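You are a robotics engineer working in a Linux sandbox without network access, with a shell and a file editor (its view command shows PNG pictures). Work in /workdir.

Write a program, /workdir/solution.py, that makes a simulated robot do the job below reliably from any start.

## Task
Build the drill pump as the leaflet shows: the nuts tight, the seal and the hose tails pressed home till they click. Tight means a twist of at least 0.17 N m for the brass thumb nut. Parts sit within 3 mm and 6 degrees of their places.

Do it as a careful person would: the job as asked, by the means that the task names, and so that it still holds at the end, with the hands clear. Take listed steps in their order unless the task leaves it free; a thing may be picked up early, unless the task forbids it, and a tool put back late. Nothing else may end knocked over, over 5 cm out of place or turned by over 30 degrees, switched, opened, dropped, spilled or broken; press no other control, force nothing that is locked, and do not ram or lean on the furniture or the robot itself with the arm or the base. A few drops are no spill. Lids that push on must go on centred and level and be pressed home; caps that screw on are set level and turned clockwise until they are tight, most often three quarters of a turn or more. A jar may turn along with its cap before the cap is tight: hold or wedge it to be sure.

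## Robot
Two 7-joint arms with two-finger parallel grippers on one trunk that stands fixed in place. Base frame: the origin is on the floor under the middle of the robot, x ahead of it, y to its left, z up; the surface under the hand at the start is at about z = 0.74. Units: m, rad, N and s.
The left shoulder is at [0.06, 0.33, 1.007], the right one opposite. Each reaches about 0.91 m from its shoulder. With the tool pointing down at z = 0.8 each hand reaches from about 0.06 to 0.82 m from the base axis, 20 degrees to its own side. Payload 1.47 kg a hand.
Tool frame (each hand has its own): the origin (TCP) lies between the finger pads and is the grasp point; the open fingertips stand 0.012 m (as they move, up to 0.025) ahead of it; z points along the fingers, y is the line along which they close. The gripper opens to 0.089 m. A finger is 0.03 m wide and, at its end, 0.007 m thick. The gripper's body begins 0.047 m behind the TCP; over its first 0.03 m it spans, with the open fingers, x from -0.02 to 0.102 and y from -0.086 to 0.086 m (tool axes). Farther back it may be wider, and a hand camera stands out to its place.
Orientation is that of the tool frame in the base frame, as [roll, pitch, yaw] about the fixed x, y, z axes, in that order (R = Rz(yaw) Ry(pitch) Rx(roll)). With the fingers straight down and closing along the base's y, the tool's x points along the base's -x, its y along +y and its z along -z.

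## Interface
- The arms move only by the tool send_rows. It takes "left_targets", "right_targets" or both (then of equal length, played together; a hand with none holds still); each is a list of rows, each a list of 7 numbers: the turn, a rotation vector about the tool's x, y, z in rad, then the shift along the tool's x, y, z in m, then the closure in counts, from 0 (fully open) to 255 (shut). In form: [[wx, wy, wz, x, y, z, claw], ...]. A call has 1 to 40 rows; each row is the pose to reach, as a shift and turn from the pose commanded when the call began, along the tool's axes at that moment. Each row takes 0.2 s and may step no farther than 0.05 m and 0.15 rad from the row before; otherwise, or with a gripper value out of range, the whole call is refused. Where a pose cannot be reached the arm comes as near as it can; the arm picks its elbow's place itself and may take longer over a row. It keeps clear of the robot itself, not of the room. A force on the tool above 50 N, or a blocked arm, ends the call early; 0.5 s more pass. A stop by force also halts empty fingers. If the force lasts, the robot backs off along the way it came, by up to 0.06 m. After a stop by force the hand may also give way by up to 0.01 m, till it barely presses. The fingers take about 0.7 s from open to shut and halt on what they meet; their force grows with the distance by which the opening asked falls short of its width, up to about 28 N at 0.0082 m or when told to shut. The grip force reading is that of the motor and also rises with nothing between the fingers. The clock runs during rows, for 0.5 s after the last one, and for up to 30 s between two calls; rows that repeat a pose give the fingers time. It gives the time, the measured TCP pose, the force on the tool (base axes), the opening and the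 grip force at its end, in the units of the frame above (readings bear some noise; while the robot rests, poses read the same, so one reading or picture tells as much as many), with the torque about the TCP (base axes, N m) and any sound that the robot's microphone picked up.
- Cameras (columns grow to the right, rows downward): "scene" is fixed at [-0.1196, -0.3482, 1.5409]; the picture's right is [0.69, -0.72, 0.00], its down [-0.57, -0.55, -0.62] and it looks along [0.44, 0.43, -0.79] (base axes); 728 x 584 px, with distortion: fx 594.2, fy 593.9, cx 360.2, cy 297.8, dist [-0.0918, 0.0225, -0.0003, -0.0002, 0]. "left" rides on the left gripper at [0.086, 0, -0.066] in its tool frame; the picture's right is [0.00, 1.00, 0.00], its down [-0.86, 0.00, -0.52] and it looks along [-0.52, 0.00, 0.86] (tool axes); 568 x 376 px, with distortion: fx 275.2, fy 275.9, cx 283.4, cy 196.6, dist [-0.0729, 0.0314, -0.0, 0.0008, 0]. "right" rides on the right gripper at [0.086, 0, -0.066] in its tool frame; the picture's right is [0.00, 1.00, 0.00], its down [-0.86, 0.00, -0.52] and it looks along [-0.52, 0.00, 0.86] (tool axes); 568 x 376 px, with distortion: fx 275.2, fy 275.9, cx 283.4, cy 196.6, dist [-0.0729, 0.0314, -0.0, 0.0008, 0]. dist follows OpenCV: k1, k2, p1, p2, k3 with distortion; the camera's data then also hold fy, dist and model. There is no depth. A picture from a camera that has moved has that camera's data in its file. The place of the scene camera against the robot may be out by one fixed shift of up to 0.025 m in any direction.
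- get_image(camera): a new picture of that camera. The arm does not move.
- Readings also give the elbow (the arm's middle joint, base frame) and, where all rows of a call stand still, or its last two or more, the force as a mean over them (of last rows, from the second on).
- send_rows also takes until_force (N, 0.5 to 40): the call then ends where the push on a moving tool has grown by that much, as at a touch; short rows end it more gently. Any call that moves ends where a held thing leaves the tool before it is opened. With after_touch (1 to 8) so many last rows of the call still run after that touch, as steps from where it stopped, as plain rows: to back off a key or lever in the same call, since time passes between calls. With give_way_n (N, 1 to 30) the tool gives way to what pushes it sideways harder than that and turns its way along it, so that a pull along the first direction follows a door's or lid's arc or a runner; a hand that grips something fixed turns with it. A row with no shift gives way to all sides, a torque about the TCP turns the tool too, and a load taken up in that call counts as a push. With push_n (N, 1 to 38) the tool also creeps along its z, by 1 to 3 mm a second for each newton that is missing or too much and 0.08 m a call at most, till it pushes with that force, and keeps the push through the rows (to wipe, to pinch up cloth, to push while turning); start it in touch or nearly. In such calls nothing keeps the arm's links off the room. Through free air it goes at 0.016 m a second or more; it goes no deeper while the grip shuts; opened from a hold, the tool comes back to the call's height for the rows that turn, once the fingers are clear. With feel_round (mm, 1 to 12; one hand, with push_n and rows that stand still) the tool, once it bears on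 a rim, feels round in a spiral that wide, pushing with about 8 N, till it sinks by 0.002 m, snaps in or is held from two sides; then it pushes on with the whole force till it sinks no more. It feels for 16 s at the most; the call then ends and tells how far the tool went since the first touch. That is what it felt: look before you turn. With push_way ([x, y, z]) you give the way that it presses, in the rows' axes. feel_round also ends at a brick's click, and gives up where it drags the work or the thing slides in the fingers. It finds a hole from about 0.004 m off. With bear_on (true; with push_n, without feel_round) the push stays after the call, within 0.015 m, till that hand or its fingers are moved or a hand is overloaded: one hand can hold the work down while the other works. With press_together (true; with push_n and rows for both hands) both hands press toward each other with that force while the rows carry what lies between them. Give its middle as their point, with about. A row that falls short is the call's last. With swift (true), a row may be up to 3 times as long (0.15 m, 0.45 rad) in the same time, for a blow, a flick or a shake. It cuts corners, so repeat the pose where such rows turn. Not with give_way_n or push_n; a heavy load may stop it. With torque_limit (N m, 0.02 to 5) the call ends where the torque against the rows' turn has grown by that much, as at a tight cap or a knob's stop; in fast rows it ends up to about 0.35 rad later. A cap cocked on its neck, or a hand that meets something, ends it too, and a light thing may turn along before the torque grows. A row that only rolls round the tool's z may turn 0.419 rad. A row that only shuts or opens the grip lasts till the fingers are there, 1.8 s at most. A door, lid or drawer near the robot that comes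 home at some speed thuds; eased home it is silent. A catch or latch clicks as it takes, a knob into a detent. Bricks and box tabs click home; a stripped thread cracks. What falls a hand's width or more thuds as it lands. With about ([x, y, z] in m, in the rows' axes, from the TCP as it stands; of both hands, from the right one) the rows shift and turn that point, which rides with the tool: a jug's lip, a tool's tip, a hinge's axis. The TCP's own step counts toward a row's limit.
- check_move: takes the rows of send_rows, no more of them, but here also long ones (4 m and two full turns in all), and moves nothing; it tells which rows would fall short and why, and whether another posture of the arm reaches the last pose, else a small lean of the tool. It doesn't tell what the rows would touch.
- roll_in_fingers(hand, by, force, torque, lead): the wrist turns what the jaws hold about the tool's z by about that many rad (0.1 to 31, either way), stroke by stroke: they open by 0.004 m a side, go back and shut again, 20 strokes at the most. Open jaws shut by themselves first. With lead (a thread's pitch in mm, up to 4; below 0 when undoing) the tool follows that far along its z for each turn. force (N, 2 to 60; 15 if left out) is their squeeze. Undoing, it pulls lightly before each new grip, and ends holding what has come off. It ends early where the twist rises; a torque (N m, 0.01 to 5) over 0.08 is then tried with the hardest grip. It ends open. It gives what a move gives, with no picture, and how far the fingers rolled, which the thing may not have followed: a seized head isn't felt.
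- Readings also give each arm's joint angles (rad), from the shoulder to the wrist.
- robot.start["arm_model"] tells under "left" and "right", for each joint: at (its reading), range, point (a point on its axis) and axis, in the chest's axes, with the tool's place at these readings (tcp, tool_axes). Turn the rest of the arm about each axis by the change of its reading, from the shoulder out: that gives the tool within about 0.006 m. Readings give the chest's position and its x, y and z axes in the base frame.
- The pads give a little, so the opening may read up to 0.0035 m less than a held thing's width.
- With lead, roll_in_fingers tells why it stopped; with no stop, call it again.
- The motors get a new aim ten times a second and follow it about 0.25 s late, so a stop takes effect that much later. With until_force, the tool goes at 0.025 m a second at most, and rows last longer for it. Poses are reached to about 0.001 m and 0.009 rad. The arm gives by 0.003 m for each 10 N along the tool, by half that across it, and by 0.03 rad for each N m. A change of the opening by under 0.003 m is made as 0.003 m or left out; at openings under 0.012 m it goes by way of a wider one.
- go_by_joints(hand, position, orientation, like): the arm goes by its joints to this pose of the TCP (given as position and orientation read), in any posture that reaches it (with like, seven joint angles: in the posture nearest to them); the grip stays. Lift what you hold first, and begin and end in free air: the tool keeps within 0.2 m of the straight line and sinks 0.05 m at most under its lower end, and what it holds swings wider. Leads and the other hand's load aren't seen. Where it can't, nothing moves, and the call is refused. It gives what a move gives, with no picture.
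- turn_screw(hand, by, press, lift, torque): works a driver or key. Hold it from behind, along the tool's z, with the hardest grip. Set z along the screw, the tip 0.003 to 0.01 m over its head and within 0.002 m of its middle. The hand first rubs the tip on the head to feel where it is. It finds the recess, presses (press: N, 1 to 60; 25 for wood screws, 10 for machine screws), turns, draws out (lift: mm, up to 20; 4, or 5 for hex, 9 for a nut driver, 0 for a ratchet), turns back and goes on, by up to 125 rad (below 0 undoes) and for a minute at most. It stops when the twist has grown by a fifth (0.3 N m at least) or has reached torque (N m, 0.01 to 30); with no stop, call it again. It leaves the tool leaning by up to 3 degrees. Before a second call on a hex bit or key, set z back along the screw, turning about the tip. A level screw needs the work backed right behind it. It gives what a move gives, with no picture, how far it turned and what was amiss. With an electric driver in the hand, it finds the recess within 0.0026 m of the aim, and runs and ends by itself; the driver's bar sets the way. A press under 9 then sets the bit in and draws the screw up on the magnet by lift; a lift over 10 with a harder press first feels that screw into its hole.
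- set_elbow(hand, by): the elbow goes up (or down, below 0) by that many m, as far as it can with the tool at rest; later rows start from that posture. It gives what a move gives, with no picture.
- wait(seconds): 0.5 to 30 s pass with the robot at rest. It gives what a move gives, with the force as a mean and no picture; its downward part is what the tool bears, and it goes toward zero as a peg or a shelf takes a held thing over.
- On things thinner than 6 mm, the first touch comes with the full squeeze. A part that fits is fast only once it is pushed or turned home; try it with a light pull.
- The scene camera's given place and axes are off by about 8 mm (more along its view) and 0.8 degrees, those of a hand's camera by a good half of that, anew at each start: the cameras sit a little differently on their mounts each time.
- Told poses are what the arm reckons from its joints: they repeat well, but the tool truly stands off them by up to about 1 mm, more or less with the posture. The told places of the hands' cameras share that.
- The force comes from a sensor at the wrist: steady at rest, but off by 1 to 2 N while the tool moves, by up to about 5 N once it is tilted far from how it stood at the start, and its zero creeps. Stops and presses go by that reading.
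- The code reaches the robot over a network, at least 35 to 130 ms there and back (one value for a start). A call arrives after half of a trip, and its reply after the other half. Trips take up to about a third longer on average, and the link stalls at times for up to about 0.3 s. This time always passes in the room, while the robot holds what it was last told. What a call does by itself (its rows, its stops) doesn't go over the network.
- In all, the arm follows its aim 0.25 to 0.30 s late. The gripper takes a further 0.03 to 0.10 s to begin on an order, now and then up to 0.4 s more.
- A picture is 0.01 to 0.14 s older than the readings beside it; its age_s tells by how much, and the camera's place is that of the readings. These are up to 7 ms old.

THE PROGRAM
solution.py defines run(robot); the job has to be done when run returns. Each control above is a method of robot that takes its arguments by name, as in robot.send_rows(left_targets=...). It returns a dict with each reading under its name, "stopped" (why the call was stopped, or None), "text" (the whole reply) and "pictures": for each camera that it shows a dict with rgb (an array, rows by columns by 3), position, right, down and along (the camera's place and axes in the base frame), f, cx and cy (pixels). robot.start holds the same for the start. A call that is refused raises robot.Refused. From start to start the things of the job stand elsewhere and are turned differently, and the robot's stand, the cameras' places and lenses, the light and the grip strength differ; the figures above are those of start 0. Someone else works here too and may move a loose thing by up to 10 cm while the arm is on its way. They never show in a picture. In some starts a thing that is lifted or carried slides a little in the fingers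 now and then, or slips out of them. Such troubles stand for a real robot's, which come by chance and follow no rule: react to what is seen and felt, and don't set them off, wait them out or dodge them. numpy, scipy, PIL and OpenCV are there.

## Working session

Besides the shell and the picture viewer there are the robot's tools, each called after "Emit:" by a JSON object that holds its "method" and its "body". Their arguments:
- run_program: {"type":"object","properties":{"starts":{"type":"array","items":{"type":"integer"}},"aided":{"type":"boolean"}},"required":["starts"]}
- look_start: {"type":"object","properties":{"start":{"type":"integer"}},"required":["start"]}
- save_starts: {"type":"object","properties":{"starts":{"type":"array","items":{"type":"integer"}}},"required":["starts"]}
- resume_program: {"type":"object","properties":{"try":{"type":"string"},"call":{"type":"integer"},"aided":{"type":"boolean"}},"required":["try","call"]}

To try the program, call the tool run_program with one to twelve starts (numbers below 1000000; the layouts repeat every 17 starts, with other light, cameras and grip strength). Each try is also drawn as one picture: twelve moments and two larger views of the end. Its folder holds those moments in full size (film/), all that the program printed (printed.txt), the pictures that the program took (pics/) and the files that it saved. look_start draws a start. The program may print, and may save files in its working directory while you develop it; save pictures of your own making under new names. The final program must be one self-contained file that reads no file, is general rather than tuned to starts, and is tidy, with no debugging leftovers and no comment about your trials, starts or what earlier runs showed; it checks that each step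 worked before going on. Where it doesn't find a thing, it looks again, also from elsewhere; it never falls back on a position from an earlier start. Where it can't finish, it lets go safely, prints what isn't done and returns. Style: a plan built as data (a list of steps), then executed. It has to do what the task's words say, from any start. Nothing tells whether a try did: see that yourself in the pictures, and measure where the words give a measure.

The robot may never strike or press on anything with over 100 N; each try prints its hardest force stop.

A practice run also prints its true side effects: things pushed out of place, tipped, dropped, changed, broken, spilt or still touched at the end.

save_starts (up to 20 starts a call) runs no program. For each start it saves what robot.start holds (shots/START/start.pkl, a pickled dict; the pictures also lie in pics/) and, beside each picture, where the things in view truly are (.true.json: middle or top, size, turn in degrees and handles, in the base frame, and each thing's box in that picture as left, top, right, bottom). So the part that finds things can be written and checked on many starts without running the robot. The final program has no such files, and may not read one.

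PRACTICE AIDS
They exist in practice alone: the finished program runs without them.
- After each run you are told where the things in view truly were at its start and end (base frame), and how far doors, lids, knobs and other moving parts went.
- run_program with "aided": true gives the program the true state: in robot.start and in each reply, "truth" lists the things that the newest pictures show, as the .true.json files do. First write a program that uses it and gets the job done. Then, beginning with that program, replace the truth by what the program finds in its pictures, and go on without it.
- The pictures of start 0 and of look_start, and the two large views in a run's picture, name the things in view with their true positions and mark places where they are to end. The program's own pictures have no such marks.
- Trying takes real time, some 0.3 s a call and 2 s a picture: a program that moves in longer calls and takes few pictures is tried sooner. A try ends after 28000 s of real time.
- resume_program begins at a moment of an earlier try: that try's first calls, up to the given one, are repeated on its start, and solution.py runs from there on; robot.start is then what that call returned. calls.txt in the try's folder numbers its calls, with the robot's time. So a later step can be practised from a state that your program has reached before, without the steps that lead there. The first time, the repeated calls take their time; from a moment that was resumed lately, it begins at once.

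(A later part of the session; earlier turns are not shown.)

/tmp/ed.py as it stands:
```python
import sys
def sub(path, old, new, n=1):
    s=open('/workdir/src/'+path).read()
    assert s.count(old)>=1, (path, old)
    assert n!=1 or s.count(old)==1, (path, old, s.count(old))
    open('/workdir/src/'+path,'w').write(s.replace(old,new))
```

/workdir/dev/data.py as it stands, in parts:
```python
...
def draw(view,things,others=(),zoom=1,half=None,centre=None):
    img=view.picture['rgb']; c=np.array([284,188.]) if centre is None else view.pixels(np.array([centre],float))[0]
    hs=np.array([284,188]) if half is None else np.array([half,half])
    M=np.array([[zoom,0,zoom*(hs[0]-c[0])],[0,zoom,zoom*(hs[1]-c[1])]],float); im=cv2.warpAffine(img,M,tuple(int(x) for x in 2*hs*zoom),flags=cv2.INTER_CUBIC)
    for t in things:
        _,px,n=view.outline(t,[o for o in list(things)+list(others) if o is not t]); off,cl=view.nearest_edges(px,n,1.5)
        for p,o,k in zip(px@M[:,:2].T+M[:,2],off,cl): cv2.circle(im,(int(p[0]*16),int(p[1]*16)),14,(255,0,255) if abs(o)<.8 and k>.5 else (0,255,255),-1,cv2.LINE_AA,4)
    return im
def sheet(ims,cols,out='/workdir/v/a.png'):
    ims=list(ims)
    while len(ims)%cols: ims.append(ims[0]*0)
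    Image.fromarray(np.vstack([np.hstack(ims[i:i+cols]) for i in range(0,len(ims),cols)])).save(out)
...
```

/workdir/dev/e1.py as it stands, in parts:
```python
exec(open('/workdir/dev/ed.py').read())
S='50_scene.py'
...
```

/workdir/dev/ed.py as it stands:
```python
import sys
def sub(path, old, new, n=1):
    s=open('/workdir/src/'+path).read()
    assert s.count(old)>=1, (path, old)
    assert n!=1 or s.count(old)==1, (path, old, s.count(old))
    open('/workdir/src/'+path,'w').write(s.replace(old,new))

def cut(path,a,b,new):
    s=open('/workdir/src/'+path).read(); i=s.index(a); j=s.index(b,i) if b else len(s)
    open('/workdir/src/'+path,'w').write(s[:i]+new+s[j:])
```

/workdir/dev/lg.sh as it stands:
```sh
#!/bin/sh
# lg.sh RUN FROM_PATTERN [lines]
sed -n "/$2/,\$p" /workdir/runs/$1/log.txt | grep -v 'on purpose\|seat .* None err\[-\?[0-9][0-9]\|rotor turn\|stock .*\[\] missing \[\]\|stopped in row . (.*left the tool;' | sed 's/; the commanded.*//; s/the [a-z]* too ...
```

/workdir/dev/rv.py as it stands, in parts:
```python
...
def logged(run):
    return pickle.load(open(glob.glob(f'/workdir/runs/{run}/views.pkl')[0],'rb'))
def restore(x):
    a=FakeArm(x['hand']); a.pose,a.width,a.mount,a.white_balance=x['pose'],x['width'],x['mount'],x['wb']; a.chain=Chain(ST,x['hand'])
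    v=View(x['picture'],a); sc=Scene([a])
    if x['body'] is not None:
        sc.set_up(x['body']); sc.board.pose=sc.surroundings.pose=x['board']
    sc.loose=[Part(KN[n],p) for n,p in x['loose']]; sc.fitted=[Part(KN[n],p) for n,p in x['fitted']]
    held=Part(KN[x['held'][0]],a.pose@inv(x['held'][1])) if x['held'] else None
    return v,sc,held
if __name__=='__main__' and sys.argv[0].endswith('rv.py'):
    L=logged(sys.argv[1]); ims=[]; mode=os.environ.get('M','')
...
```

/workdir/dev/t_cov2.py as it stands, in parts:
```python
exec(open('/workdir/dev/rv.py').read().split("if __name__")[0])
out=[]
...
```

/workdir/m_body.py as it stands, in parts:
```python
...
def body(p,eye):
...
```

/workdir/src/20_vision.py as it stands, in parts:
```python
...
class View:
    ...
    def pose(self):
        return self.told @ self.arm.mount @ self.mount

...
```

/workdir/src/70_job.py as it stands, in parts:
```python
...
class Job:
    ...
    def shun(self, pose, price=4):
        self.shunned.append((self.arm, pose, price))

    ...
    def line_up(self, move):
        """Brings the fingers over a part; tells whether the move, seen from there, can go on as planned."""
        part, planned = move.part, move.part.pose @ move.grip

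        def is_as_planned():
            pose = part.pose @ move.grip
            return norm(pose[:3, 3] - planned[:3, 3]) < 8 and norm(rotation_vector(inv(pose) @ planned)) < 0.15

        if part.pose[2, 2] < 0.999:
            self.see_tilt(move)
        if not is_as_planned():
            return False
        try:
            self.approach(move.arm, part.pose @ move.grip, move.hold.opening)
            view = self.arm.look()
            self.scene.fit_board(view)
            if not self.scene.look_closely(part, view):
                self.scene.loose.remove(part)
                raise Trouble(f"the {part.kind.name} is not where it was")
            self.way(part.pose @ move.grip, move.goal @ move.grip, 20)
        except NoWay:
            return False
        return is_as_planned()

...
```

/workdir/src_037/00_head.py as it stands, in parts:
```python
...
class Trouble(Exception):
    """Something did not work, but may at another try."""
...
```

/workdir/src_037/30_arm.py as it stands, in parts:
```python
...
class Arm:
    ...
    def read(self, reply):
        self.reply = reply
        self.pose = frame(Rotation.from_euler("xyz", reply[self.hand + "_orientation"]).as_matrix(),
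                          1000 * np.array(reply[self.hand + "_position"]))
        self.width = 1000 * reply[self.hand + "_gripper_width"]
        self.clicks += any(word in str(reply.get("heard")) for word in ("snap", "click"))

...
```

View /workdir/v/a.png

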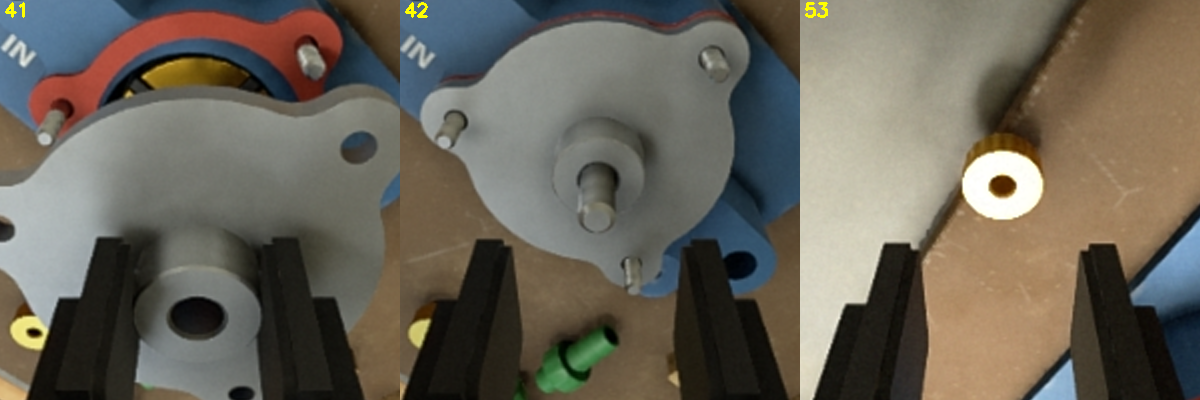

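```bash
cd /workdir && cp -r src src_040 && cat src/*.py > sol_040.py && python - <<'E'
exec(open('/workdir/dev/ed.py').read())
sub('70_job.py', """                self.scene.loose.remove(part)
                raise Trouble(f"the {part.kind.name} is not where it was")""", """                self.scene.loose.remove(part)
                self.shun(planned)          # glare may hide it from this side
                raise Trouble(f"the {part.kind.name} is not where it was")""")
E
./build.sh "['DROP']"
```

```text
1913 solution.py
```

Emit:
{"method": "run_program", "body": {"starts": [109,110,111,112,113,114,115,116,117,118], "aided": true}}

```text
start 109: the program ran to its end; ended at 2521 s after 1028 calls; force stops 0; side effects: none; picture: runs/041_start109/film.png
truly, at the start (base frame, m): pump rotor middle [0.284, 0.138, 0.791], turned 89.0 degrees; pump vane middle [0.34, 0.27, 0.764], turned 0.0 degrees; pump vane middle [0.34, 0.225, 0.764], turned 0.0 degrees; pump vane middle [0.34, 0.18, 0.764], turned 0.0 degrees; pump vane middle [0.34, 0.135, 0.764], turned 0.0 degrees; pump gasket middle [0.527, -0.185, 0.763], turned -90.0 degrees; pump cover middle [0.59, 0.199, 0.763], turned 125.0 degrees; brass thumb nut middle [0.359, 0.1, 0.761], turned -112.0 degrees; brass thumb nut middle [0.281, -0.173, 0.761], turned -2.0 degrees; brass thumb nut middle [0.339, -0.17, 0.761], turned 37.0 degrees; shaft seal middle [0.284, 0.308, 0.755], turned 22.0 degrees; hose tail middle [0.28, -0.064, 0.764], turned 99.0 degrees; hose tail middle [0.312, 0.027, 0.764], turned -80.0 degrees; pump body middle [0.476, 0.02, 0.784], turned -90.0 degrees; earplug box middle [0.425, -0.365, 0.791], turned -98.0 degrees; pump parts board middle [0.44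, 0.02, 0.753], turned -90.0 degrees
truly, at the end (base frame, m): pump rotor middle [0.478, 0.024, 0.798], turned 90.0 degrees; pump gasket middle [0.474, 0.029, 0.794], turned 31.0 degrees; pump cover middle [0.474, 0.03, 0.806], turned 31.0 degrees; brass thumb nut middle [0.524, 0.024, 0.811], turned -15.0 degrees; brass thumb nut middle [0.454, 0.063, 0.811], turned 46.0 degrees; brass thumb nut middle [0.455, -0.017, 0.811], turned 98.0 degrees; shaft seal middle [0.478, 0.024, 0.816], turned -19.0 degrees; hose tail middle [0.479, -0.052, 0.806], turned 80.0 degrees; hose tail middle [0.477, 0.1, 0.806], turned 36.0 degrees
set the rotor into the body: dropped on purpose
slide vane 1 into its slot: dropped on purpose
slide vane 2 into its slot: dropped on purpose
slide vane 3 into its slot: dropped on purpose
slide vane 4 into its slot: dropped on purpose
lay the gasket on: dropped on purpose
set the cover on: dropped on purpose
set nut 1 on its stud: dropped on purpose
set nut 2 on its stud: dropped on purpose
set nut 3 on its stud: dropped on purpose
set the seal on the shaft: the seal cannot be brought to its seat
set the seal on the shaft: dropped on purpose
set hose tail 1 into its port: dropped on purpose
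set hose tail 2 into its port: the hose tail cannot be brought to its seat
set hose tail 2 into its port: dropped on purpose
The pump is built.
real 3342

start 110: the program ran to its end; ended at 2261 s after 982 calls; force stops 0; side effects: none; picture: runs/041_start110/film.png
truly, at the start (base frame, m): pump rotor middle [0.336, -0.012, 0.791], turned 114.0 degrees; pump vane middle [0.39, 0.27, 0.764], turned 0.0 degrees; pump vane middle [0.39, 0.225, 0.764], turned 0.0 degrees; pump vane middle [0.39, 0.18, 0.764], turned 0.0 degrees; pump vane middle [0.39, 0.135, 0.764], turned 0.0 degrees; pump gasket middle [0.577, -0.185, 0.763], turned -90.0 degrees; pump cover middle [0.588, 0.263, 0.763], turned 33.0 degrees; brass thumb nut middle [0.635, 0.0, 0.761], turned -8.0 degrees; brass thumb nut middle [0.428, -0.238, 0.761], turned 20.0 degrees; brass thumb nut middle [0.34, -0.229, 0.761], turned -151.0 degrees; shaft seal middle [0.627, 0.084, 0.758], turned -20.0 degrees; hose tail middle [0.369, 0.051, 0.765], turned -91.0 degrees; hose tail middle [0.703, -0.188, 0.752], turned 133.0 degrees; pump body middle [0.526, 0.02, 0.784], turned -90.0 degrees; pump parts board middle [0.49, 0.02, 0.753], turned -90.0 degrees; earplug box middle [0.475, -0.365, 0.791], turned -98.0 degrees
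truly, at the end (base frame, m): pump rotor middle [0.523, 0.028, 0.798], turned -89.0 degrees; pump gasket middle [0.53, 0.028, 0.794], turned -89.0 degrees; pump cover middle [0.519, 0.034, 0.806], turned 32.0 degrees; brass thumb nut middle [0.501, -0.013, 0.811], turned -46.0 degrees; brass thumb nut middle [0.499, 0.067, 0.811], turned 12.0 degrees; brass thumb nut middle [0.569, 0.029, 0.811], turned -147.0 degrees; shaft seal middle [0.523, 0.028, 0.816], turned 34.0 degrees; hose tail middle [0.521, 0.104, 0.806], turned 14.0 degrees; hose tail middle [0.525, -0.048, 0.806], turned -6.0 degrees
set the rotor into the body: dropped on purpose
slide vane 1 into its slot: dropped on purpose
slide vane 2 into its slot: dropped on purpose
slide vane 3 into its slot: dropped on purpose
slide vane 4 into its slot: dropped on purpose
lay the gasket on: dropped on purpose
set the cover on: dropped on purpose
set nut 1 on its stud: dropped on purpose
set nut 2 on its stud: dropped on purpose
set nut 3 on its stud: dropped on purpose
set the seal on the shaft: dropped on purpose
set hose tail 1 into its port: dropped on purpose
set hose tail 2 into its port: dropped on purpose
The pump is built.
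real 3190

start 111: the program ran to its end; ended at 3006 s after 1276 calls; force stops 0; side effects: none; picture: runs/041_start111/film.png
truly, at the start (base frame, m): pump rotor middle [0.345, 0.131, 0.791], turned 165.0 degrees; pump vane middle [0.29, 0.17, 0.764], turned 0.0 degrees; pump vane middle [0.29, 0.125, 0.764], turned 0.0 degrees; pump vane middle [0.29, 0.08, 0.764], turned 0.0 degrees; pump vane middle [0.29, 0.035, 0.764], turned 0.0 degrees; pump gasket middle [0.477, -0.285, 0.763], turned -90.0 degrees; pump cover middle [0.499, 0.113, 0.763], turned 78.0 degrees; brass thumb nut middle [0.21, -0.254, 0.751], turned 95.0 degrees; brass thumb nut middle [0.52, -0.074, 0.761], turned 4.0 degrees; brass thumb nut middle [0.526, -0.181, 0.761], turned 51.0 degrees; shaft seal middle [0.284, -0.034, 0.758], turned -137.0 degrees; hose tail middle [0.3, -0.141, 0.765], turned -72.0 degrees; hose tail middle [0.292, -0.255, 0.765], turned -23.0 degrees; pump body middle [0.426, -0.08, 0.784], turned -90.0 degrees; blue work t-shirt middle [0.449, 0.357, 0.79], its own corners (two of the hem, then the upper outer ends) [[0.406, 0.258, 0.746], [0.424, 0.29, 0.745], [0.489, 0.26, 0.774], [0.474, 0.26, 0.748]], the middle of its top edge [0.47, 0.416, 0.822], 12% lying open; pump parts board middle [0.39, -0.08, 0.753], turned -90.0 degrees
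truly, at the end (base frame, m): pump rotor middle [0.423, -0.079, 0.798], turned 44.0 degrees; pump cover middle [0.419, -0.086, 0.806], turned 152.0 degrees; brass thumb nut middle [0.401, -0.12, 0.811], turned 134.0 degrees; brass thumb nut middle [0.468, -0.078, 0.811], turned -86.0 degrees; brass thumb nut middle [0.398, -0.04, 0.811], turned 119.0 degrees; shaft seal middle [0.469, 0.086, 0.758], turned 23.0 degrees; hose tail middle [0.321, -0.134, 0.765], turned -72.0 degrees; hose tail middle [0.301, -0.236, 0.765], turned -23.0 degrees; folded blue work t-shirt middle [0.404, -0.549, 0.769], turned -89.0 degrees; folded blue work t-shirt middle [0.421, -0.544, 0.749], turned -91.0 degrees
set the rotor into the body: dropped on purpose
set the rotor into the body: the rotor is hemmed in
slide vane 1 into its slot: dropped on purpose
slide vane 2 into its slot: dropped on purpose
slide vane 3 into its slot: dropped on purpose
slide vane 4 into its slot: dropped on purpose
lay the gasket on: dropped on purpose
lay the gasket on: the gasket is not down in its seat
set the cover on: dropped on purpose
set nut 1 on its stud: dropped on purpose
set nut 2 on its stud: dropped on purpose
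set nut 3 on its stud: dropped on purpose
set the seal on the shaft: dropped on purpose
set the seal on the shaft: the seal is hemmed in
set the seal on the shaft: the seal is hemmed in
set the seal on the shaft: the seal is hemmed in
set the seal on the shaft: the seal is hemmed in
set the seal on the shaft: the seal is not down in its seat
set the seal on the shaft: the seal is hemmed in
set the seal on the shaft: the seal does not go in
set the seal on the shaft: the seal is not down in its seat
set the seal on the shaft: the seal does not go in
Not done: set the seal on the shaft; press the seal home; set hose tail 1 into its port; press hose tail 1 home; set hose tail 2 into its port; press hose tail 2 home; take the hands away.
real 4255

start 112: the program ran to its end; ended at 2423 s after 1073 calls; force stops 0; side effects: none; picture: runs/041_start112/film.png
truly, at the start (base frame, m): pump rotor middle [0.315, -0.066, 0.791], turned -96.0 degrees; pump vane middle [0.34, 0.22, 0.764], turned 0.0 degrees; pump vane middle [0.34, 0.175, 0.764], turned 0.0 degrees; pump vane middle [0.34, 0.13, 0.764], turned 0.0 degrees; pump vane middle [0.34, 0.085, 0.764], turned 0.0 degrees; pump gasket middle [0.527, -0.235, 0.763], turned -90.0 degrees; pump cover middle [0.598, 0.203, 0.763], turned 12.0 degrees; brass thumb nut middle [0.597, 0.051, 0.761], turned -153.0 degrees; brass thumb nut middle [0.259, -0.259, 0.751], turned 89.0 degrees; brass thumb nut middle [0.351, -0.222, 0.761], turned -118.0 degrees; shaft seal middle [0.276, 0.065, 0.758], turned -177.0 degrees; hose tail middle [0.341, 0.011, 0.764], turned -9.0 degrees; hose tail middle [0.6, -0.106, 0.764], turned -111.0 degrees; blue work t-shirt middle [0.499, 0.407, 0.79],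 its own corners (two of the hem, then the upper outer ends) [[0.456, 0.308, 0.746], [0.474, 0.34, 0.745], [0.539, 0.31, 0.774], [0.524, 0.31, 0.748]], the middle of its top edge [0.52, 0.466, 0.822], 12% lying open; pump body middle [0.476, -0.03, 0.784], turned -90.0 degrees; pump parts board middle [0.44, -0.03, 0.753], turned -90.0 degrees
truly, at the end (base frame, m): pump rotor middle [0.474, -0.031, 0.798], turned 94.0 degrees; pump gasket middle [0.47, -0.025, 0.794], turned 32.0 degrees; pump cover middle [0.471, -0.037, 0.806], turned 150.0 degrees; brass thumb nut middle [0.52, -0.03, 0.811], turned 130.0 degrees; brass thumb nut middle [0.452, -0.071, 0.811], turned -60.0 degrees; brass thumb nut middle [0.45, 0.008, 0.811], turned 146.0 degrees; shaft seal middle [0.474, -0.031, 0.816], turned 150.0 degrees; hose tail middle [0.473, 0.045, 0.806], turned 17.0 degrees; hose tail middle [0.475, -0.107, 0.806], turned -58.0 degrees
set the rotor into the body: dropped on purpose
slide vane 1 into its slot: dropped on purpose
slide vane 2 into its slot: dropped on purpose
slide vane 3 into its slot: dropped on purpose
slide vane 4 into its slot: dropped on purpose
slide vane 4 into its slot: the vane is hemmed in
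lay the gasket on: dropped on purpose
set the cover on: dropped on purpose
set nut 1 on its stud: dropped on purpose
set nut 2 on its stud: dropped on purpose
set nut 3 on its stud: dropped on purpose
set the seal on the shaft: dropped on purpose
set hose tail 1 into its port: dropped on purpose
set hose tail 2 into its port: dropped on purpose
The pump is built.
real 3463

start 113: the program ran to its end; ended at 3527 s after 1412 calls; force stops 0; side effects: none; picture: runs/041_start113/film.png
truly, at the start (base frame, m): pump rotor middle [0.525, 0.17, 0.796], turned -90.0 degrees; pump vane middle [0.44, 0.27, 0.764], turned 0.0 degrees; pump vane middle [0.44, 0.225, 0.764], turned 0.0 degrees; pump vane middle [0.44, 0.18, 0.764], turned 0.0 degrees; pump vane middle [0.44, 0.135, 0.764], turned 0.0 degrees; pump gasket middle [0.627, -0.185, 0.763], turned -90.0 degrees; pump cover middle [0.665, 0.228, 0.763], turned 158.0 degrees; brass thumb nut middle [0.413, -0.025, 0.761], turned -21.0 degrees; brass thumb nut middle [0.521, -0.241, 0.761], turned 175.0 degrees; brass thumb nut middle [0.449, -0.198, 0.761], turned 37.0 degrees; shaft seal middle [0.367, 0.223, 0.755], turned -121.0 degrees; hose tail middle [0.432, 0.044, 0.764], turned 98.0 degrees; hose tail middle [0.349, -0.186, 0.752], turned 177.0 degrees; pump body middle [0.576, 0.02, 0.784], turned -90.0 degrees; pump parts board middle [0.54, 0.02, 0.753], turned -90.0 degrees; earplug box middle [0.525, -0.365, 0.791], turned -98.0 degrees
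truly, at the end (base frame, m): pump rotor middle [0.576, 0.02, 0.798], turned -180.0 degrees; pump gasket middle [0.573, 0.026, 0.794], turned 30.0 degrees; pump cover middle [0.572, 0.013, 0.806], turned 150.0 degrees; brass thumb nut middle [0.553, -0.02, 0.811], turned -45.0 degrees; brass thumb nut middle [0.553, 0.059, 0.811], turned -131.0 degrees; brass thumb nut middle [0.622, 0.02, 0.811], turned -109.0 degrees; shaft seal middle [0.576, 0.019, 0.816], turned -146.0 degrees; hose tail middle [0.721, 0.332, 0.752], turned 97.0 degrees; hose tail middle [0.576, 0.096, 0.806], turned -68.0 degrees
set the rotor into the body: the right arm did not get through: stopped in row 4 (right hand): the held thing left the tool; the commanded pose is now the measured one
slide vane 1 into its slot: dropped on purpose
slide vane 2 into its slot: dropped on purpose
slide vane 2 into its slot: the vane does not go in
slide vane 3 into its slot: dropped on purpose
slide vane 4 into its slot: the vane is not where it was
slide vane 4 into its slot: the vane is not where it was
slide vane 4 into its slot: the vane is hemmed in
slide vane 4 into its slot: dropped on purpose
slide vane 4 into its slot: the vane is hemmed in
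slide vane 4 into its slot: the vane is hemmed in
lay the gasket on: dropped on purpose
set the cover on: dropped on purpose
set the cover on: the cover is not down in its seat
set nut 1 on its stud: dropped on purpose
set nut 1 on its stud: the thumb nut is not where it was
set nut 2 on its stud: dropped on purpose
set nut 3 on its stud: the fingers met something beside the thumb nut
set nut 3 on its stud: the thumb nut is hemmed in
set nut 3 on its stud: dropped on purpose
set the seal on the shaft: dropped on purpose
set hose tail 1 into its port: dropped on purpose
set hose tail 2 into its port: dropped on purpose
set hose tail 2 into its port: the hose tail is hemmed in
set hose tail 2 into its port: the hose tail is hemmed in
set hose tail 2 into its port: the hose tail is hemmed in
set hose tail 2 into its port: the hose tail is hemmed in
set hose tail 2 into its port: the hose tail is hemmed in
set hose tail 2 into its port: the hose tail is hemmed in
set hose tail 2 into its port: the hose tail is hemmed in
set hose tail 2 into its port: the hose tail is hemmed in
set hose tail 2 into its port: the hose tail is hemmed in
Not done: set hose tail 2 into its port; press hose tail 2 home; take the hands away.
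real 4760

start 114: the program ran to its end; ended at 3338 s after 1327 calls; force stops 0; side effects: none; picture: runs/041_start114/film.png
truly, at the start (base frame, m): pump rotor middle [0.471, 0.209, 0.791], turned 71.0 degrees; pump vane middle [0.39, 0.22, 0.764], turned 0.0 degrees; pump vane middle [0.39, 0.175, 0.764], turned 0.0 degrees; pump vane middle [0.39, 0.13, 0.764], turned 0.0 degrees; pump vane middle [0.39, 0.085, 0.764], turned 0.0 degrees; pump gasket middle [0.577, -0.235, 0.763], turned -90.0 degrees; pump cover middle [0.654, 0.187, 0.764], turned 110.0 degrees; brass thumb nut middle [0.362, -0.085, 0.761], turned -45.0 degrees; brass thumb nut middle [0.328, -0.194, 0.761], turned -122.0 degrees; brass thumb nut middle [0.387, -0.147, 0.761], turned 178.0 degrees; shaft seal middle [0.411, 0.043, 0.758], turned -5.0 degrees; hose tail middle [0.395, -0.23, 0.764], turned -154.0 degrees; hose tail middle [0.308, -0.297, 0.754], turned -149.0 degrees; earplug box middle [0.475, -0.415, 0.791], turned -98.0 degrees; pump body middle [0.526, -0.03, 0.784], turned -90.0 degrees; pump parts board middle [0.49, -0.03, 0.753], turned -90.0 degrees
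truly, at the end (base frame, m): pump rotor middle [0.525, -0.031, 0.798], turned 90.0 degrees; pump gasket middle [0.532, -0.031, 0.794], turned -89.0 degrees; pump cover middle [0.532, -0.031, 0.806], turned -89.0 degrees; brass thumb nut middle [0.502, 0.009, 0.811], turned 178.0 degrees; brass thumb nut middle [0.571, -0.03, 0.811], turned -67.0 degrees; brass thumb nut middle [0.502, -0.071, 0.811], turned -149.0 degrees; shaft seal middle [0.525, -0.031, 0.816], turned -170.0 degrees; hose tail middle [0.524, 0.045, 0.806], turned -28.0 degrees; hose tail middle [0.526, -0.107, 0.806], turned -75.0 degrees
set the rotor into the body: dropped on purpose
slide vane 1 into its slot: dropped on purpose
slide vane 1 into its slot: the right arm did not get through: stopped in row 3 (right hand): the held thing left the tool; the commanded pose is now the measured one
slide vane 2 into its slot: dropped on purpose
slide vane 3 into its slot: the vane cannot be brought to its seat
slide vane 3 into its slot: the fingers met something beside the vane
slide vane 3 into its slot: the vane is hemmed in
slide vane 3 into its slot: dropped on purpose
slide vane 4 into its slot: dropped on purpose
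lay the gasket on: dropped on purpose
set the cover on: dropped on purpose
set the cover on: the cover is not down in its seat
set nut 1 on its stud: dropped on purpose
set nut 2 on its stud: dropped on purpose
set nut 3 on its stud: dropped on purpose
set nut 3 on its stud: the left arm did not get through: stopped in row 23 (left hand): the held thing left the tool; the commanded pose is now the measured one
set the seal on the shaft: dropped on purpose
set hose tail 1 into its port: dropped on purpose
set hose tail 2 into its port: dropped on purpose
The pump is built.
real 4281

start 115: the program ran to its end; ended at 2782 s after 1164 calls; force stops 0; side effects: none; picture: runs/041_start115/film.png
truly, at the start (base frame, m): pump rotor middle [0.544, 0.237, 0.791], turned 136.0 degrees; pump vane middle [0.39, 0.32, 0.764], turned 0.0 degrees; pump vane middle [0.39, 0.275, 0.764], turned 0.0 degrees; pump vane middle [0.39, 0.23, 0.764], turned 0.0 degrees; pump vane middle [0.39, 0.185, 0.764], turned 0.0 degrees; pump gasket middle [0.577, -0.135, 0.763], turned -90.0 degrees; pump cover middle [0.658, 0.179, 0.763], turned 171.0 degrees; brass thumb nut middle [0.365, 0.121, 0.761], turned 143.0 degrees; brass thumb nut middle [0.396, -0.063, 0.761], turned 5.0 degrees; brass thumb nut middle [0.416, 0.035, 0.761], turned -60.0 degrees; shaft seal middle [0.328, 0.272, 0.758], turned 93.0 degrees; hose tail middle [0.358, 0.073, 0.764], turned 43.0 degrees; hose tail middle [0.491, -0.13, 0.764], turned 53.0 degrees; pump body middle [0.526, 0.07, 0.784], turned -90.0 degrees; pump parts board middle [0.49, 0.07, 0.753], turned -90.0 degrees; earplug box middle [0.475, -0.315, 0.791], turned -98.0 degrees
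truly, at the end (base frame, m): pump rotor middle [0.525, 0.069, 0.798], turned 0.0 degrees; pump gasket middle [0.533, 0.07, 0.794], turned -89.0 degrees; pump cover middle [0.532, 0.069, 0.806], turned -89.0 degrees; brass thumb nut middle [0.503, 0.029, 0.811], turned 42.0 degrees; brass thumb nut middle [0.571, 0.07, 0.811], turned 2.0 degrees; brass thumb nut middle [0.502, 0.109, 0.811], turned 178.0 degrees; shaft seal middle [0.525, 0.069, 0.816], turned 125.0 degrees; hose tail middle [0.527, -0.007, 0.806], turned -122.0 degrees; hose tail middle [0.524, 0.145, 0.806], turned 179.0 degrees
set the rotor into the body: dropped on purpose
slide vane 1 into its slot: dropped on purpose
slide vane 2 into its slot: dropped on purpose
slide vane 3 into its slot: dropped on purpose
slide vane 4 into its slot: the vane is hemmed in
slide vane 4 into its slot: dropped on purpose
slide vane 4 into its slot: the vane is hemmed in
slide vane 4 into its slot: the vane is hemmed in
lay the gasket on: dropped on purpose
set the cover on: dropped on purpose
set nut 1 on its stud: dropped on purpose
set nut 2 on its stud: dropped on purpose
set nut 3 on its stud: the thumb nut is hemmed in
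set nut 3 on its stud: dropped on purpose
set the seal on the shaft: dropped on purpose
set hose tail 1 into its port: dropped on purpose
set hose tail 2 into its port: dropped on purpose
The pump is built.
real 3967

start 116: the program ran to its end; ended at 2783 s after 1266 calls; force stops 0; side effects: none; picture: runs/041_start116/film.png
truly, at the start (base frame, m): pump rotor middle [0.425, 0.22, 0.796], turned -90.0 degrees; pump vane middle [0.34, 0.32, 0.764], turned 0.0 degrees; pump vane middle [0.34, 0.275, 0.764], turned 0.0 degrees; pump vane middle [0.34, 0.23, 0.764], turned 0.0 degrees; pump vane middle [0.34, 0.185, 0.764], turned 0.0 degrees; pump gasket middle [0.527, -0.135, 0.763], turned -90.0 degrees; pump cover middle [0.572, 0.32, 0.763], turned -169.0 degrees; brass thumb nut middle [0.279, -0.029, 0.761], turned 3.0 degrees; brass thumb nut middle [0.289, 0.067, 0.761], turned -161.0 degrees; brass thumb nut middle [0.352, 0.04, 0.761], turned 118.0 degrees; shaft seal middle [0.28, 0.232, 0.758], turned -165.0 degrees; hose tail middle [0.313, -0.174, 0.764], turned 146.0 degrees; hose tail middle [0.579, 0.073, 0.764], turned 113.0 degrees; blue work t-shirt middle [0.499, 0.506, 0.79], its own corners (two of the hem, then the upper outer ends) [[0.456, 0.408, 0.746], [0.475, 0.44, 0.745], [0.539, 0.41, 0.774], [0.524, 0.41, 0.748]], the middle of its top edge [0.52, 0.565, 0.822], 12% lying open; pump body middle [0.476, 0.07, 0.784], turned -90.0 degrees; grey laundry tub middle [0.505, 0.51, 0.782], turned -90.0 degrees
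truly, at the end (base frame, m): pump rotor middle [0.475, 0.067, 0.798], turned -75.0 degrees; pump gasket middle [0.471, 0.06, 0.794], turned 151.0 degrees; pump cover middle [0.471, 0.061, 0.806], turned 150.0 degrees; brass thumb nut middle [0.453, 0.027, 0.811], turned -165.0 degrees; brass thumb nut middle [0.452, 0.106, 0.811], turned -34.0 degrees; brass thumb nut middle [0.521, 0.068, 0.811], turned 2.0 degrees; shaft seal middle [0.475, 0.067, 0.816], turned 129.0 degrees; hose tail middle [0.474, 0.143, 0.806], turned -154.0 degrees; hose tail middle [0.477, -0.009, 0.806], turned -86.0 degrees
set the rotor into the body: dropped on purpose
slide vane 1 into its slot: dropped on purpose
slide vane 2 into its slot: dropped on purpose
slide vane 3 into its slot: dropped on purpose
slide vane 4 into its slot: the fingers did not get the vane
slide vane 4 into its slot: the fingers did not get the vane
slide vane 4 into its slot: dropped on purpose
lay the gasket on: dropped on purpose
set the cover on: dropped on purpose
set the cover on: the cover does not go in
set nut 1 on its stud: dropped on purpose
set nut 2 on its stud: the right arm did not get through: stopped in row 5 (right hand): the held thing left the tool; the commanded pose is now the measured one
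set nut 3 on its stud: dropped on purpose
set the seal on the shaft: dropped on purpose
set hose tail 1 into its port: dropped on purpose
set hose tail 2 into its port: dropped on purpose
set hose tail 2 into its port: the left arm did not get through: stopped in row 14 (left hand): the held thing left the tool; the commanded pose is now the measured one
set hose tail 2 into its port: the right arm did not get through: stopped in row 3 (right hand): the held thing left the tool; the commanded pose is now the measured one
The pump is built.
real 3663

start 117: the program ran to its end; ended at 2332 s after 1014 calls; force stops 0; side effects: none; picture: runs/041_start117/film.png
truly, at the start (base frame, m): pump rotor middle [0.581, -0.131, 0.782], turned 13.0 degrees; pump vane middle [0.29, 0.22, 0.764], turned 0.0 degrees; pump vane middle [0.29, 0.175, 0.764], turned 0.0 degrees; pump vane middle [0.29, 0.13, 0.764], turned 0.0 degrees; pump vane middle [0.29, 0.085, 0.764], turned 0.0 degrees; pump gasket middle [0.477, -0.235, 0.763], turned -90.0 degrees; pump cover middle [0.506, 0.145, 0.763], turned 76.0 degrees; brass thumb nut middle [0.255, -0.051, 0.761], turned 151.0 degrees; brass thumb nut middle [0.53, 0.006, 0.761], turned 7.0 degrees; brass thumb nut middle [0.228, -0.18, 0.761], turned -63.0 degrees; shaft seal middle [0.387, 0.245, 0.758], turned 100.0 degrees; hose tail middle [0.528, -0.043, 0.764], turned 35.0 degrees; hose tail middle [0.316, -0.029, 0.764], turned 65.0 degrees; pump body middle [0.426, -0.03, 0.784], turned -90.0 degrees; pump parts board middle [0.39, -0.03, 0.753], turned -90.0 degrees; earplug box middle [0.375, -0.415, 0.791], turned -98.0 degrees
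truly, at the end (base frame, m): pump rotor middle [0.425, -0.03, 0.798], turned 89.0 degrees; pump gasket middle [0.432, -0.03, 0.794], turned -91.0 degrees; pump cover middle [0.421, -0.024, 0.806], turned 29.0 degrees; brass thumb nut middle [0.402, 0.01, 0.811], turned 109.0 degrees; brass thumb nut middle [0.471, -0.031, 0.811], turned 46.0 degrees; brass thumb nut middle [0.401, -0.07, 0.811], turned -141.0 degrees; shaft seal middle [0.425, -0.03, 0.816], turned 73.0 degrees; hose tail middle [0.426, 0.046, 0.806], turned 78.0 degrees; hose tail middle [0.424, -0.106, 0.806], turned -67.0 degrees
set the rotor into the body: dropped on purpose
slide vane 1 into its slot: dropped on purpose
slide vane 2 into its slot: dropped on purpose
slide vane 3 into its slot: dropped on purpose
slide vane 3 into its slot: the right arm did not get through: stopped in row 21 (right hand): the held thing left the tool; the commanded pose is now the measured one
slide vane 3 into its slot: the left arm did not get through: stopped in row 5 (left hand): the held thing left the tool; the commanded pose is now the measured one
slide vane 4 into its slot: dropped on purpose
lay the gasket on: dropped on purpose
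set the cover on: dropped on purpose
set nut 1 on its stud: dropped on purpose
set nut 2 on its stud: dropped on purpose
set nut 3 on its stud: dropped on purpose
set the seal on the shaft: dropped on purpose
set hose tail 1 into its port: dropped on purpose
set hose tail 2 into its port: dropped on purpose
The pump is built.
real 3218

start 118: the program ran to its end; ended at 1238 s after 544 calls; force stops 0; side effects: none; picture: runs/041_start118/film.png
truly, at the start (base frame, m): pump rotor middle [0.431, 0.023, 0.791], turned -152.0 degrees; pump vane middle [0.44, 0.22, 0.764], turned 0.0 degrees; pump vane middle [0.44, 0.175, 0.764], turned 0.0 degrees; pump vane middle [0.44, 0.13, 0.764], turned 0.0 degrees; pump vane middle [0.44, 0.085, 0.764], turned 0.0 degrees; pump gasket middle [0.627, -0.235, 0.763], turned -90.0 degrees; pump cover middle [0.656, 0.178, 0.763], turned -136.0 degrees; brass thumb nut middle [0.694, -0.08, 0.761], turned -40.0 degrees; brass thumb nut middle [0.444, -0.053, 0.761], turned 85.0 degrees; brass thumb nut middle [0.381, -0.048, 0.761], turned 14.0 degrees; shaft seal middle [0.684, 0.062, 0.758], turned 117.0 degrees; hose tail middle [0.481, -0.16, 0.764], turned 47.0 degrees; hose tail middle [0.68, 0.001, 0.764], turned -28.0 degrees; pump body middle [0.576, -0.03, 0.784], turned -90.0 degrees; pump parts board middle [0.54, -0.03, 0.753], turned -90.0 degrees; blue work t-shirt middle [0.599, 0.406, 0.79], its own corners (two of the hem, then the upper outer ends) [[0.556, 0.308, 0.746], [0.575, 0.34, 0.745], [0.639, 0.31, 0.774], [0.624, 0.31, 0.748]], the middle of its top edge [0.62, 0.465, 0.822], 12% lying open
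truly, at the end (base frame, m): pump rotor middle [0.575, -0.03, 0.798], turned -180.0 degrees; pump vane middle [0.554, -0.028, 0.794], turned -121.0 degrees; pump vane middle [0.411, -0.119, 0.764], turned 180.0 degrees; pump vane middle [0.576, -0.01, 0.78], turned 91.0 degrees; pump vane middle [0.595, -0.03, 0.78], turned -2.0 degrees; pump gasket middle [0.627, -0.235, 0.763], turned -90.0 degrees; pump cover middle [0.656, 0.178, 0.763], turned -136.0 degrees; brass thumb nut middle [0.694, -0.08, 0.761], turned -40.0 degrees; brass thumb nut middle [0.444, -0.053, 0.761], turned 85.0 degrees; brass thumb nut middle [0.381, -0.048, 0.761], turned 14.0 degrees; shaft seal middle [0.684, 0.062, 0.758], turned 117.0 degrees; hose tail middle [0.474, -0.159, 0.765], turned 137.0 degrees; hose tail middle [0.679, 0.008, 0.765], turned 62.0 degrees
set the rotor into the body: dropped on purpose
slide vane 1 into its slot: dropped on purpose
slide vane 2 into its slot: dropped on purpose
slide vane 3 into its slot: dropped on purpose
slide vane 3 into its slot: the vane does not go in
slide vane 4 into its slot: the vane is hemmed in
slide vane 4 into its slot: the vane is hemmed in
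slide vane 4 into its slot: the vane is hemmed in
slide vane 4 into its slot: the vane is hemmed in
slide vane 4 into its slot: the vane is hemmed in
slide vane 4 into its slot: the vane is hemmed in
slide vane 4 into its slot: the vane is hemmed in
slide vane 4 into its slot: the vane is hemmed in
slide vane 4 into its slot: the vane is hemmed in
slide vane 4 into its slot: the vane is hemmed in
Not done: slide vane 4 into its slot; lay the gasket on; set the cover on; set nut 1 on its stud; tighten nut 1; set nut 2 on its stud; tighten nut 2; set nut 3 on its stud; tighten nut 3; set the seal on the shaft; press the seal home; set hose tail 1 into its port; press hose tail 1 home; set hose tail 2 into its port; press hose tail 2 home; take the hands away.
real 1665
```

```bash
cd /workdir && sh dev/lg.sh 041_start111 'set the seal on' 75
```

```text
== set the seal on the shaft (t2033, real 3121, v203)
pick seal left cost4.7 final=True part [259, -199, 752] tilt0.0 yaw129.2 tooltilt 0>0
v203 close seal True m0.61 moved[-0, -0, -0][0, 0, -3] err[-0, -1, 1]
DROPPED at [428, -79, 854] tilt0.3 yaw122.2
let go at [428, -79, 854] tilt0.3 yaw122.2 w0.0
v204 seat seal None err[-2, -31, -0] tilt0/90
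PUSH right cost-11.9 [411, -67, 844] by [32, 27, 0] top=False
t2135 r until4 at [412, -67, 856] w0.0 FORCE
TROUBLE in choose_move the seal is hemmed in w0.0
v214 seat seal None err[-2, -31, -0] tilt0/90
PUSH left cost-12.0 [411, -66, 844] by [32, 27, 0] top=False
t2201 l until4 at [411, -67, 854] w0.0 FORCE
TROUBLE in choose_move the seal is hemmed in w0.0
v224 seat seal None err[-4, -31, -0] tilt0/90
PUSH left cost-11.7 [413, -66, 845] by [32, 27, 0] top=False
t2278 l until4 at [414, -67, 857] w0.0 FORCE
TROUBLE in choose_move the seal is hemmed in w0.0
v234 seat seal None err[-3, -30, -0] tilt0/90
PUSH right cost-9.8 [400, -52, 848] by [39, 14, 0] top=False
TROUBLE in choose_move the seal is hemmed in w0.0
pick seal left cost4.7 final=True part [503, -4, 752] tilt0.0 yaw-0.0 tooltilt 15>15
v254 close seal True m0.59 moved[-4, -0, -1][-6, 38, -5] err[-1, -0, -5] tilt39/169
NOWAY [520, -2, 770] tilt126.4 yaw11.0 [434, -79, 861] tilt165.0 yaw16.8
pick seal left cost8.5 final=True part [498, -5, 751] tilt38.6 yaw-9.0 tooltilt 6>45
v255 side seal True m0.60 moved[4, -0, 1][6, -38, 6] err[-0, -2, -2] tilt0/169
pick seal left cost4.8 final=True part [503, -6, 752] tilt0.0 yaw0.1 tooltilt 15>15
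v256 close seal True m0.68 moved[-5, 0, -0][2, 42, 5] err[-1, -1, -4] tilt42/169
NOWAY [517, -5, 774] tilt122.8 yaw10.3 [429, -81, 863] tilt165.0 yaw76.8
pick seal left cost8.1 final=True part [497, -5, 752] tilt42.3 yaw7.8 tooltilt 3>45
v257 side seal True m0.54 moved[5, -1, 18][-4, 138, 1] err[-0, -3, 2] tilt180/169
pick seal right cost21.0 final=False part [503, -7, 770] tilt180.0 yaw177.4 tooltilt 30>60
v258 side seal True m0.48 moved[0, 2, -4][-0, -0, 9] err[-0, -0, -2] tilt180/169
pick seal right cost29.5 final=False part [503, -4, 765] tilt180.0 yaw-173.6 tooltilt 30>60
v259 side seal True m0.53 moved[-1, 0, -10][15, -169, 2] err[-0, 0, 0] tilt10/169
pick seal right cost3.9 final=True part [502, -3, 755] tilt10.2 yaw3.3 tooltilt 10>0
v260 side seal True m0.57 moved[1, 0, -2][2, -10, -6] err[-0, 0, -2] tilt0/169
pick seal right cost4.6 final=True part [503, -3, 752] tilt0.0 yaw-2.5 tooltilt 15>15
v261 close seal True m0.47 moved[-2, -0, 0][0, -0, -3] err[-2, -0, -2] tilt0/169
v262 grip m0.28  err[-0, -1, -2] tilt0/169
t2487 r until4 at [429, -80, 863] w35.5 FORCE
t2492 r push_8 feel_3 at [428, -81, 847] w35.5 went: [-0.0011, -0.0005, -0.0149] stopped in row 4 (right hand): it sank and bears again, or 
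v263 grip m0.29  err[-0, -1, -2] tilt1/169
v264 grip m0.21  err[-0, -1, -2] tilt1/169
t2500 r until4 at [430, -80, 862] w35.5 FORCE
t2520 r push_8 feel_3 at [429, -81, 842] w34.8 went: [-0.0004, -0.0003, -0.005]
v265 grip m0.09  err[-0, -0, -5] tilt0/180
let go at [429, -81, 812] tilt0.5 yaw59.7 w34.8
v266 seat seal None err[0, -0, -5] tilt0/180
TROUBLE in put_in the seal is not down in its seat w42.2
v267 seat seal None err[-0, -0, -5] tilt0/180
stock [429, -81, 753] tilt0.1 yaw1.8 [('seal', 0.48)] missing []
TROUBLE in choose_move the seal is hemmed in w88.8
v277 seat seal None err[-0, -1, -5] tilt0/180
pick seal right cost3.5 final=True part [429, -81, 818] tilt0.0 yaw0.0 tooltilt 0>0
v287 close seal True m0.58 moved[-0, 1, -0][0, -0, -3] err[-0, 1, 1] tilt0/180
v288 grip m0.45 slid[-2, 0, 0][-0, 1, -0] err[0, -0, 1] tilt2/180
t2673 r until4 at [427, -80, 845] w34.8 FORCE
t2692 r push_8 feel_3 at [427, -78, 845] w34.8 went: [-0.001, 0.0017, -0.0002]
v289 grip m0.47  err[0, -0, 0] tilt0/180
v290 grip m0.44  err[0, 0, -0] tilt0/180
v290 confirm pump body True m0.67 moved[-2, 1, 0][0, -0, -0] err[-0, 0, 1]
t2700 r until4 at [426, -78, 863] w34.8 FORCE
t2719 r push_8 feel_3 at [423, -76, 845] w34.8 went: [-0.003, 0.001, -0.0001]
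v291 grip m0.40  err[0, -0, 0] tilt0/180
v292 grip m0.42  err[0, 0, 0] tilt0/180
v292 confirm pump body True m0.69 moved[-4, 2, -0][-0, -0, 0] err[0, 0, 1]
t2725 r until4 at [422, -75, 863] w34.8 FORCE
t2729 r push_8 feel_3 at [421, -75, 845] w34.8 went: [-0.0008, 0.0002, -0.0182] stopped in row 4 (right hand): it sank and bears again, or i
v293 grip m0.42  err[0, 0, 0] tilt1/179
TROUBLE in insert the seal does not go in w34.8
v294 grip m0.45  err[-0, -0, 0] tilt0/180
t2743 r until3 at [471, 88, 779] w34.8 FORCE
let go at [469, 87, 752] tilt0.1 yaw-120.3 w34.8
pick seal left cost4.0 final=True part [469, 89, 752] tilt0.0 yaw-0.0 tooltilt 0>0
v305 close seal True m0.62 moved[-0, -1, -0][0, -0, -0] err[0, -1, 1] tilt0/180
```

```bash
cd /workdir && sh dev/lg.sh 041_start118 'slide vane 3' 40; echo -----; sh dev/lg.sh 041_start113 'set hose tail 2' 14
```

```text
== slide vane 3 into its slot (t327, real 391, v50)
pick vane left cost8.6 final=True part [439, 220, 752] tilt0.0 yaw0.1 tooltilt 0>0
v50 close vane True m0.44 moved[-0, -0, 0][0, -0, -0] err[-1, -0, 0]
DROPPED at [554, -30, 854] tilt0.3 yaw180.0
let go at [554, -30, 854] tilt0.3 yaw180.0 w0.0
v51 seat vane None err[-1, 2, -13] tilt0/90
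pick vane left cost29.1 final=False part [478, 110, 755] tilt90.0 yaw-160.2 tooltilt 30>30
v61 side vane True m0.71 moved[-1, 3, -0][-0, -0, -0] err[-1, 3, 1]
v62 close vane True m0.56 moved[1, -3, -0][0, 0, 1] err[-0, -0, 1]
t447 l until3 at [482, 97, 780] w31.4 FORCE
v63 grip m0.60  err[-1, 0, 0]
t456 l until3 at [410, -121, 781] w23.8 FORCE
let go at [401, -112, 755] tilt90.2 yaw-135.0 w23.8
pick vane right cost17.2 final=False part [401, -112, 755] tilt90.2 yaw-135.0 tooltilt 60>30
v64 side vane True m0.65 moved[1, -0, 0][-0, -0, -0] err[-0, 0, 1]
v65 close vane True m0.66 moved[-0, 0, -0][-0, -0, -1] err[-0, 1, 1]
t516 r until3 at [394, -103, 777] w25.7 FORCE
v66 grip m0.38  err[-1, 1, 1]
t532 r until3 at [411, -96, 787] w17.5 FORCE
let go at [410, -119, 776] tilt179.8 yaw-0.0 w17.5
pick vane right cost6.2 final=True part [410, -119, 776] tilt179.8 yaw-0.0 tooltilt 0>0
v67 side vane True m0.76 moved[0, -1, -23][3, -180, 0] err[-0, -0, 0] tilt0/180
pick vane right cost6.2 final=True part [410, -120, 752] tilt0.0 yaw-178.0 tooltilt 0>0
v68 close vane True m0.66 moved[-0, 1, -0][-0, -0, -2] err[-0, 0, 0] tilt0/180
v69 grip m0.04  err[0, 0, -0] tilt0/179
t571 r until4 at [550, -28, 836] w5.0 FORCE
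t590 r push_8 feel_3 at [552, -31, 835] w5.0 went: [0.0005, -0.0033, -0.0001]
v70 grip m0.00  err[1, 0, 0] tilt0/179
v71 grip m0.02  err[0, 0, 0] tilt0/180
t603 r until4 at [550, -29, 836] w5.0 FORCE
t621 r push_8 feel_3 at [552, -32, 835] w5.0 went: [0.001, -0.0036, -0.0001]
v72 grip m0.00  err[0, 1, 0] tilt1/179
v73 grip m0.04  err[0, 0, -0] tilt1/179
t634 r until4 at [551, -30, 835] w5.0 FORCE
t652 r push_8 feel_3 at [552, -33, 835] w5.0 went: [0.0005, -0.0035, -0.0002]
v74 grip m0.02  err[0, 1, -0] tilt1/179
TROUBLE in insert the vane does not go in w5.0
v75 grip m0.02  err[-1, -0, 0] tilt0/180
t667 r until3 at [413, -119, 791] w5.0 FORCE
let go at [409, -119, 752] tilt0.1 yaw-180.0 w5.0
-----
== set hose tail 2 into its port (t2878, real 4001, v315)
pick hose tail left cost19.8 final=False part [583, 201, 768] tilt101.7 yaw48.2 tooltilt 19>0
v315 side hose tail True m0.74 moved[-0, -0, -0][-0, 0, 0] err[-0, -0, -0]
v316 close hose tail True m0.68 moved[1, 0, -0][-0, 0, -1] err[0, 0, -0]
DROPPED at [568, 174, 839] tilt99.8 yaw38.6
let go at [568, 174, 839] tilt99.8 yaw38.6 w0.0
v317 seat hose tail None err[0, -152, 0]
TROUBLE in choose_move the hose tail is hemmed in w88.4
v327 seat hose tail None err[0, -152, 0]
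stock [575, 19, 751] tilt0.0 yaw0.1 [(' tail', 0.43)] missing []
TROUBLE in choose_move the hose tail is hemmed in w88.8
v337 seat hose tail None err[0, -152, 0]
stock [575, 19, 751] tilt0.1 yaw0.2 [(' tail', 0.43)] missing []
TROUBLE in choose_move the hose tail is hemmed in w88.4
```

```bash
cd /workdir && sh dev/lg.sh 041_start118 'let go at .409.[0-9], -119' 12; sed -n '/slide vane 3/,$p' runs/041_start118/log.txt | sed -n 40,62p | cut -c1-200; Z=2.2 D=60 python dev/rv.py 041_start118 69 75 76 ; cp v/a.png v/b1.png; python - <<'E'
exec(open('/workdir/dev/rv.py').read().split("if __name__")[0])
ims=[]
L=logged('041_start118')
for n in (51,53,56,76,78,81):
    x=L[n]; v,sc,held=restore(x)
    im=draw(v,[],zoom=4,half=50,centre=sc.body.pose[:3,3]+(0,0,40)); cv2.putText(im,str(n),(4,16),0,0.6,(255,255,0),2); ims.append(im)
sheet(ims,3)
E
```

```text
let go at [409, -119, 752] tilt0.1 yaw-180.0 w5.0
v76 seat vane 0.0 err[0, -1, -13] tilt0/90
== slide vane 4 into its slot (t711, real 895, v86)
TROUBLE in choose_move the vane is hemmed in w88.8
TROUBLE in choose_move the vane is hemmed in w88.8
TROUBLE in choose_move the vane is hemmed in w88.8
refused the left arm was refused: it found no way there; nothing moved
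refused the left arm was refused: it found no way there; nothing moved
refused the left arm was refused: it found no way there; nothing moved
refused the left arm was refused: it found no way there; nothing moved
TROUBLE in choose_move the vane is hemmed in w88.8
refused the right arm was refused: it found no way there; nothing moved
   t634 r until4 at [551.0, -30.4, 835.9] w5.0 F[0.4, -0.6, 1.5] j3 0.579 FORCE
   t652 r push_8 feel_3 at [552.0, -33.6, 835.3] w5.0 F[2.5, 0.9, 8.3] j3 0.583 the right tool went since the first touch: [0.0005, -0.0035, -0.0002]
   v74 grip m0.02 slid[0.0, 0.0, 0.0][-0.0, 0.0, -0.0] err[0.9, 1.1, -0.0] tilt1/179
   TROUBLE in insert the vane does not go in w5.0
   v75 grip m0.02 slid[0.0, 0.0, 0.0][-0.0, 0.0, -0.0] err[-1.2, -0.5, 0.1] tilt0/180
   t667 r until3 at [413.6, -119.0, 791.3] w5.0 F[0.7, -0.1, 1.0] j3 0.321 FORCE
   let go at [409.9, -119.3, 752.1] tilt0.1 yaw-180.0 w5.0
   v76 rotor turn 0.1 true 0.0
   v76 seat vane 0.0 err[0.8, -1.4, -13.1] tilt0/90
   stock [574.6, -29.4, 753.1] tilt0.0 yaw0.0 [] missing []
== slide vane 4 into its slot (t711, real 895, v86)
   TROUBLE in choose_move the vane is hemmed in w88.8
   v94 rotor turn -0.3 true 0.0
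   v86 seat vane None err[-20.6, -19.4, 1.1]
   stock [574.5, -29.6, 753.2] tilt0.1 yaw0.1 [] missing []
   TROUBLE in choose_move the vane is hemmed in w88.8
   v96 rotor turn 0.2 true 0.0
   v96 seat vane None err[-20.7, -19.4, 0.7]
   stock [574.2, -29.6, 752.8] tilt0.1 yaw-0.0 [] missing []
   TROUBLE in choose_move the vane is hemmed in w88.8
   refused the left arm was refused: it found no way there; nothing moved
   refused the left arm was refused: it found no way there; nothing moved
   refused the left arm was refused: it found no way there; nothing moved
```

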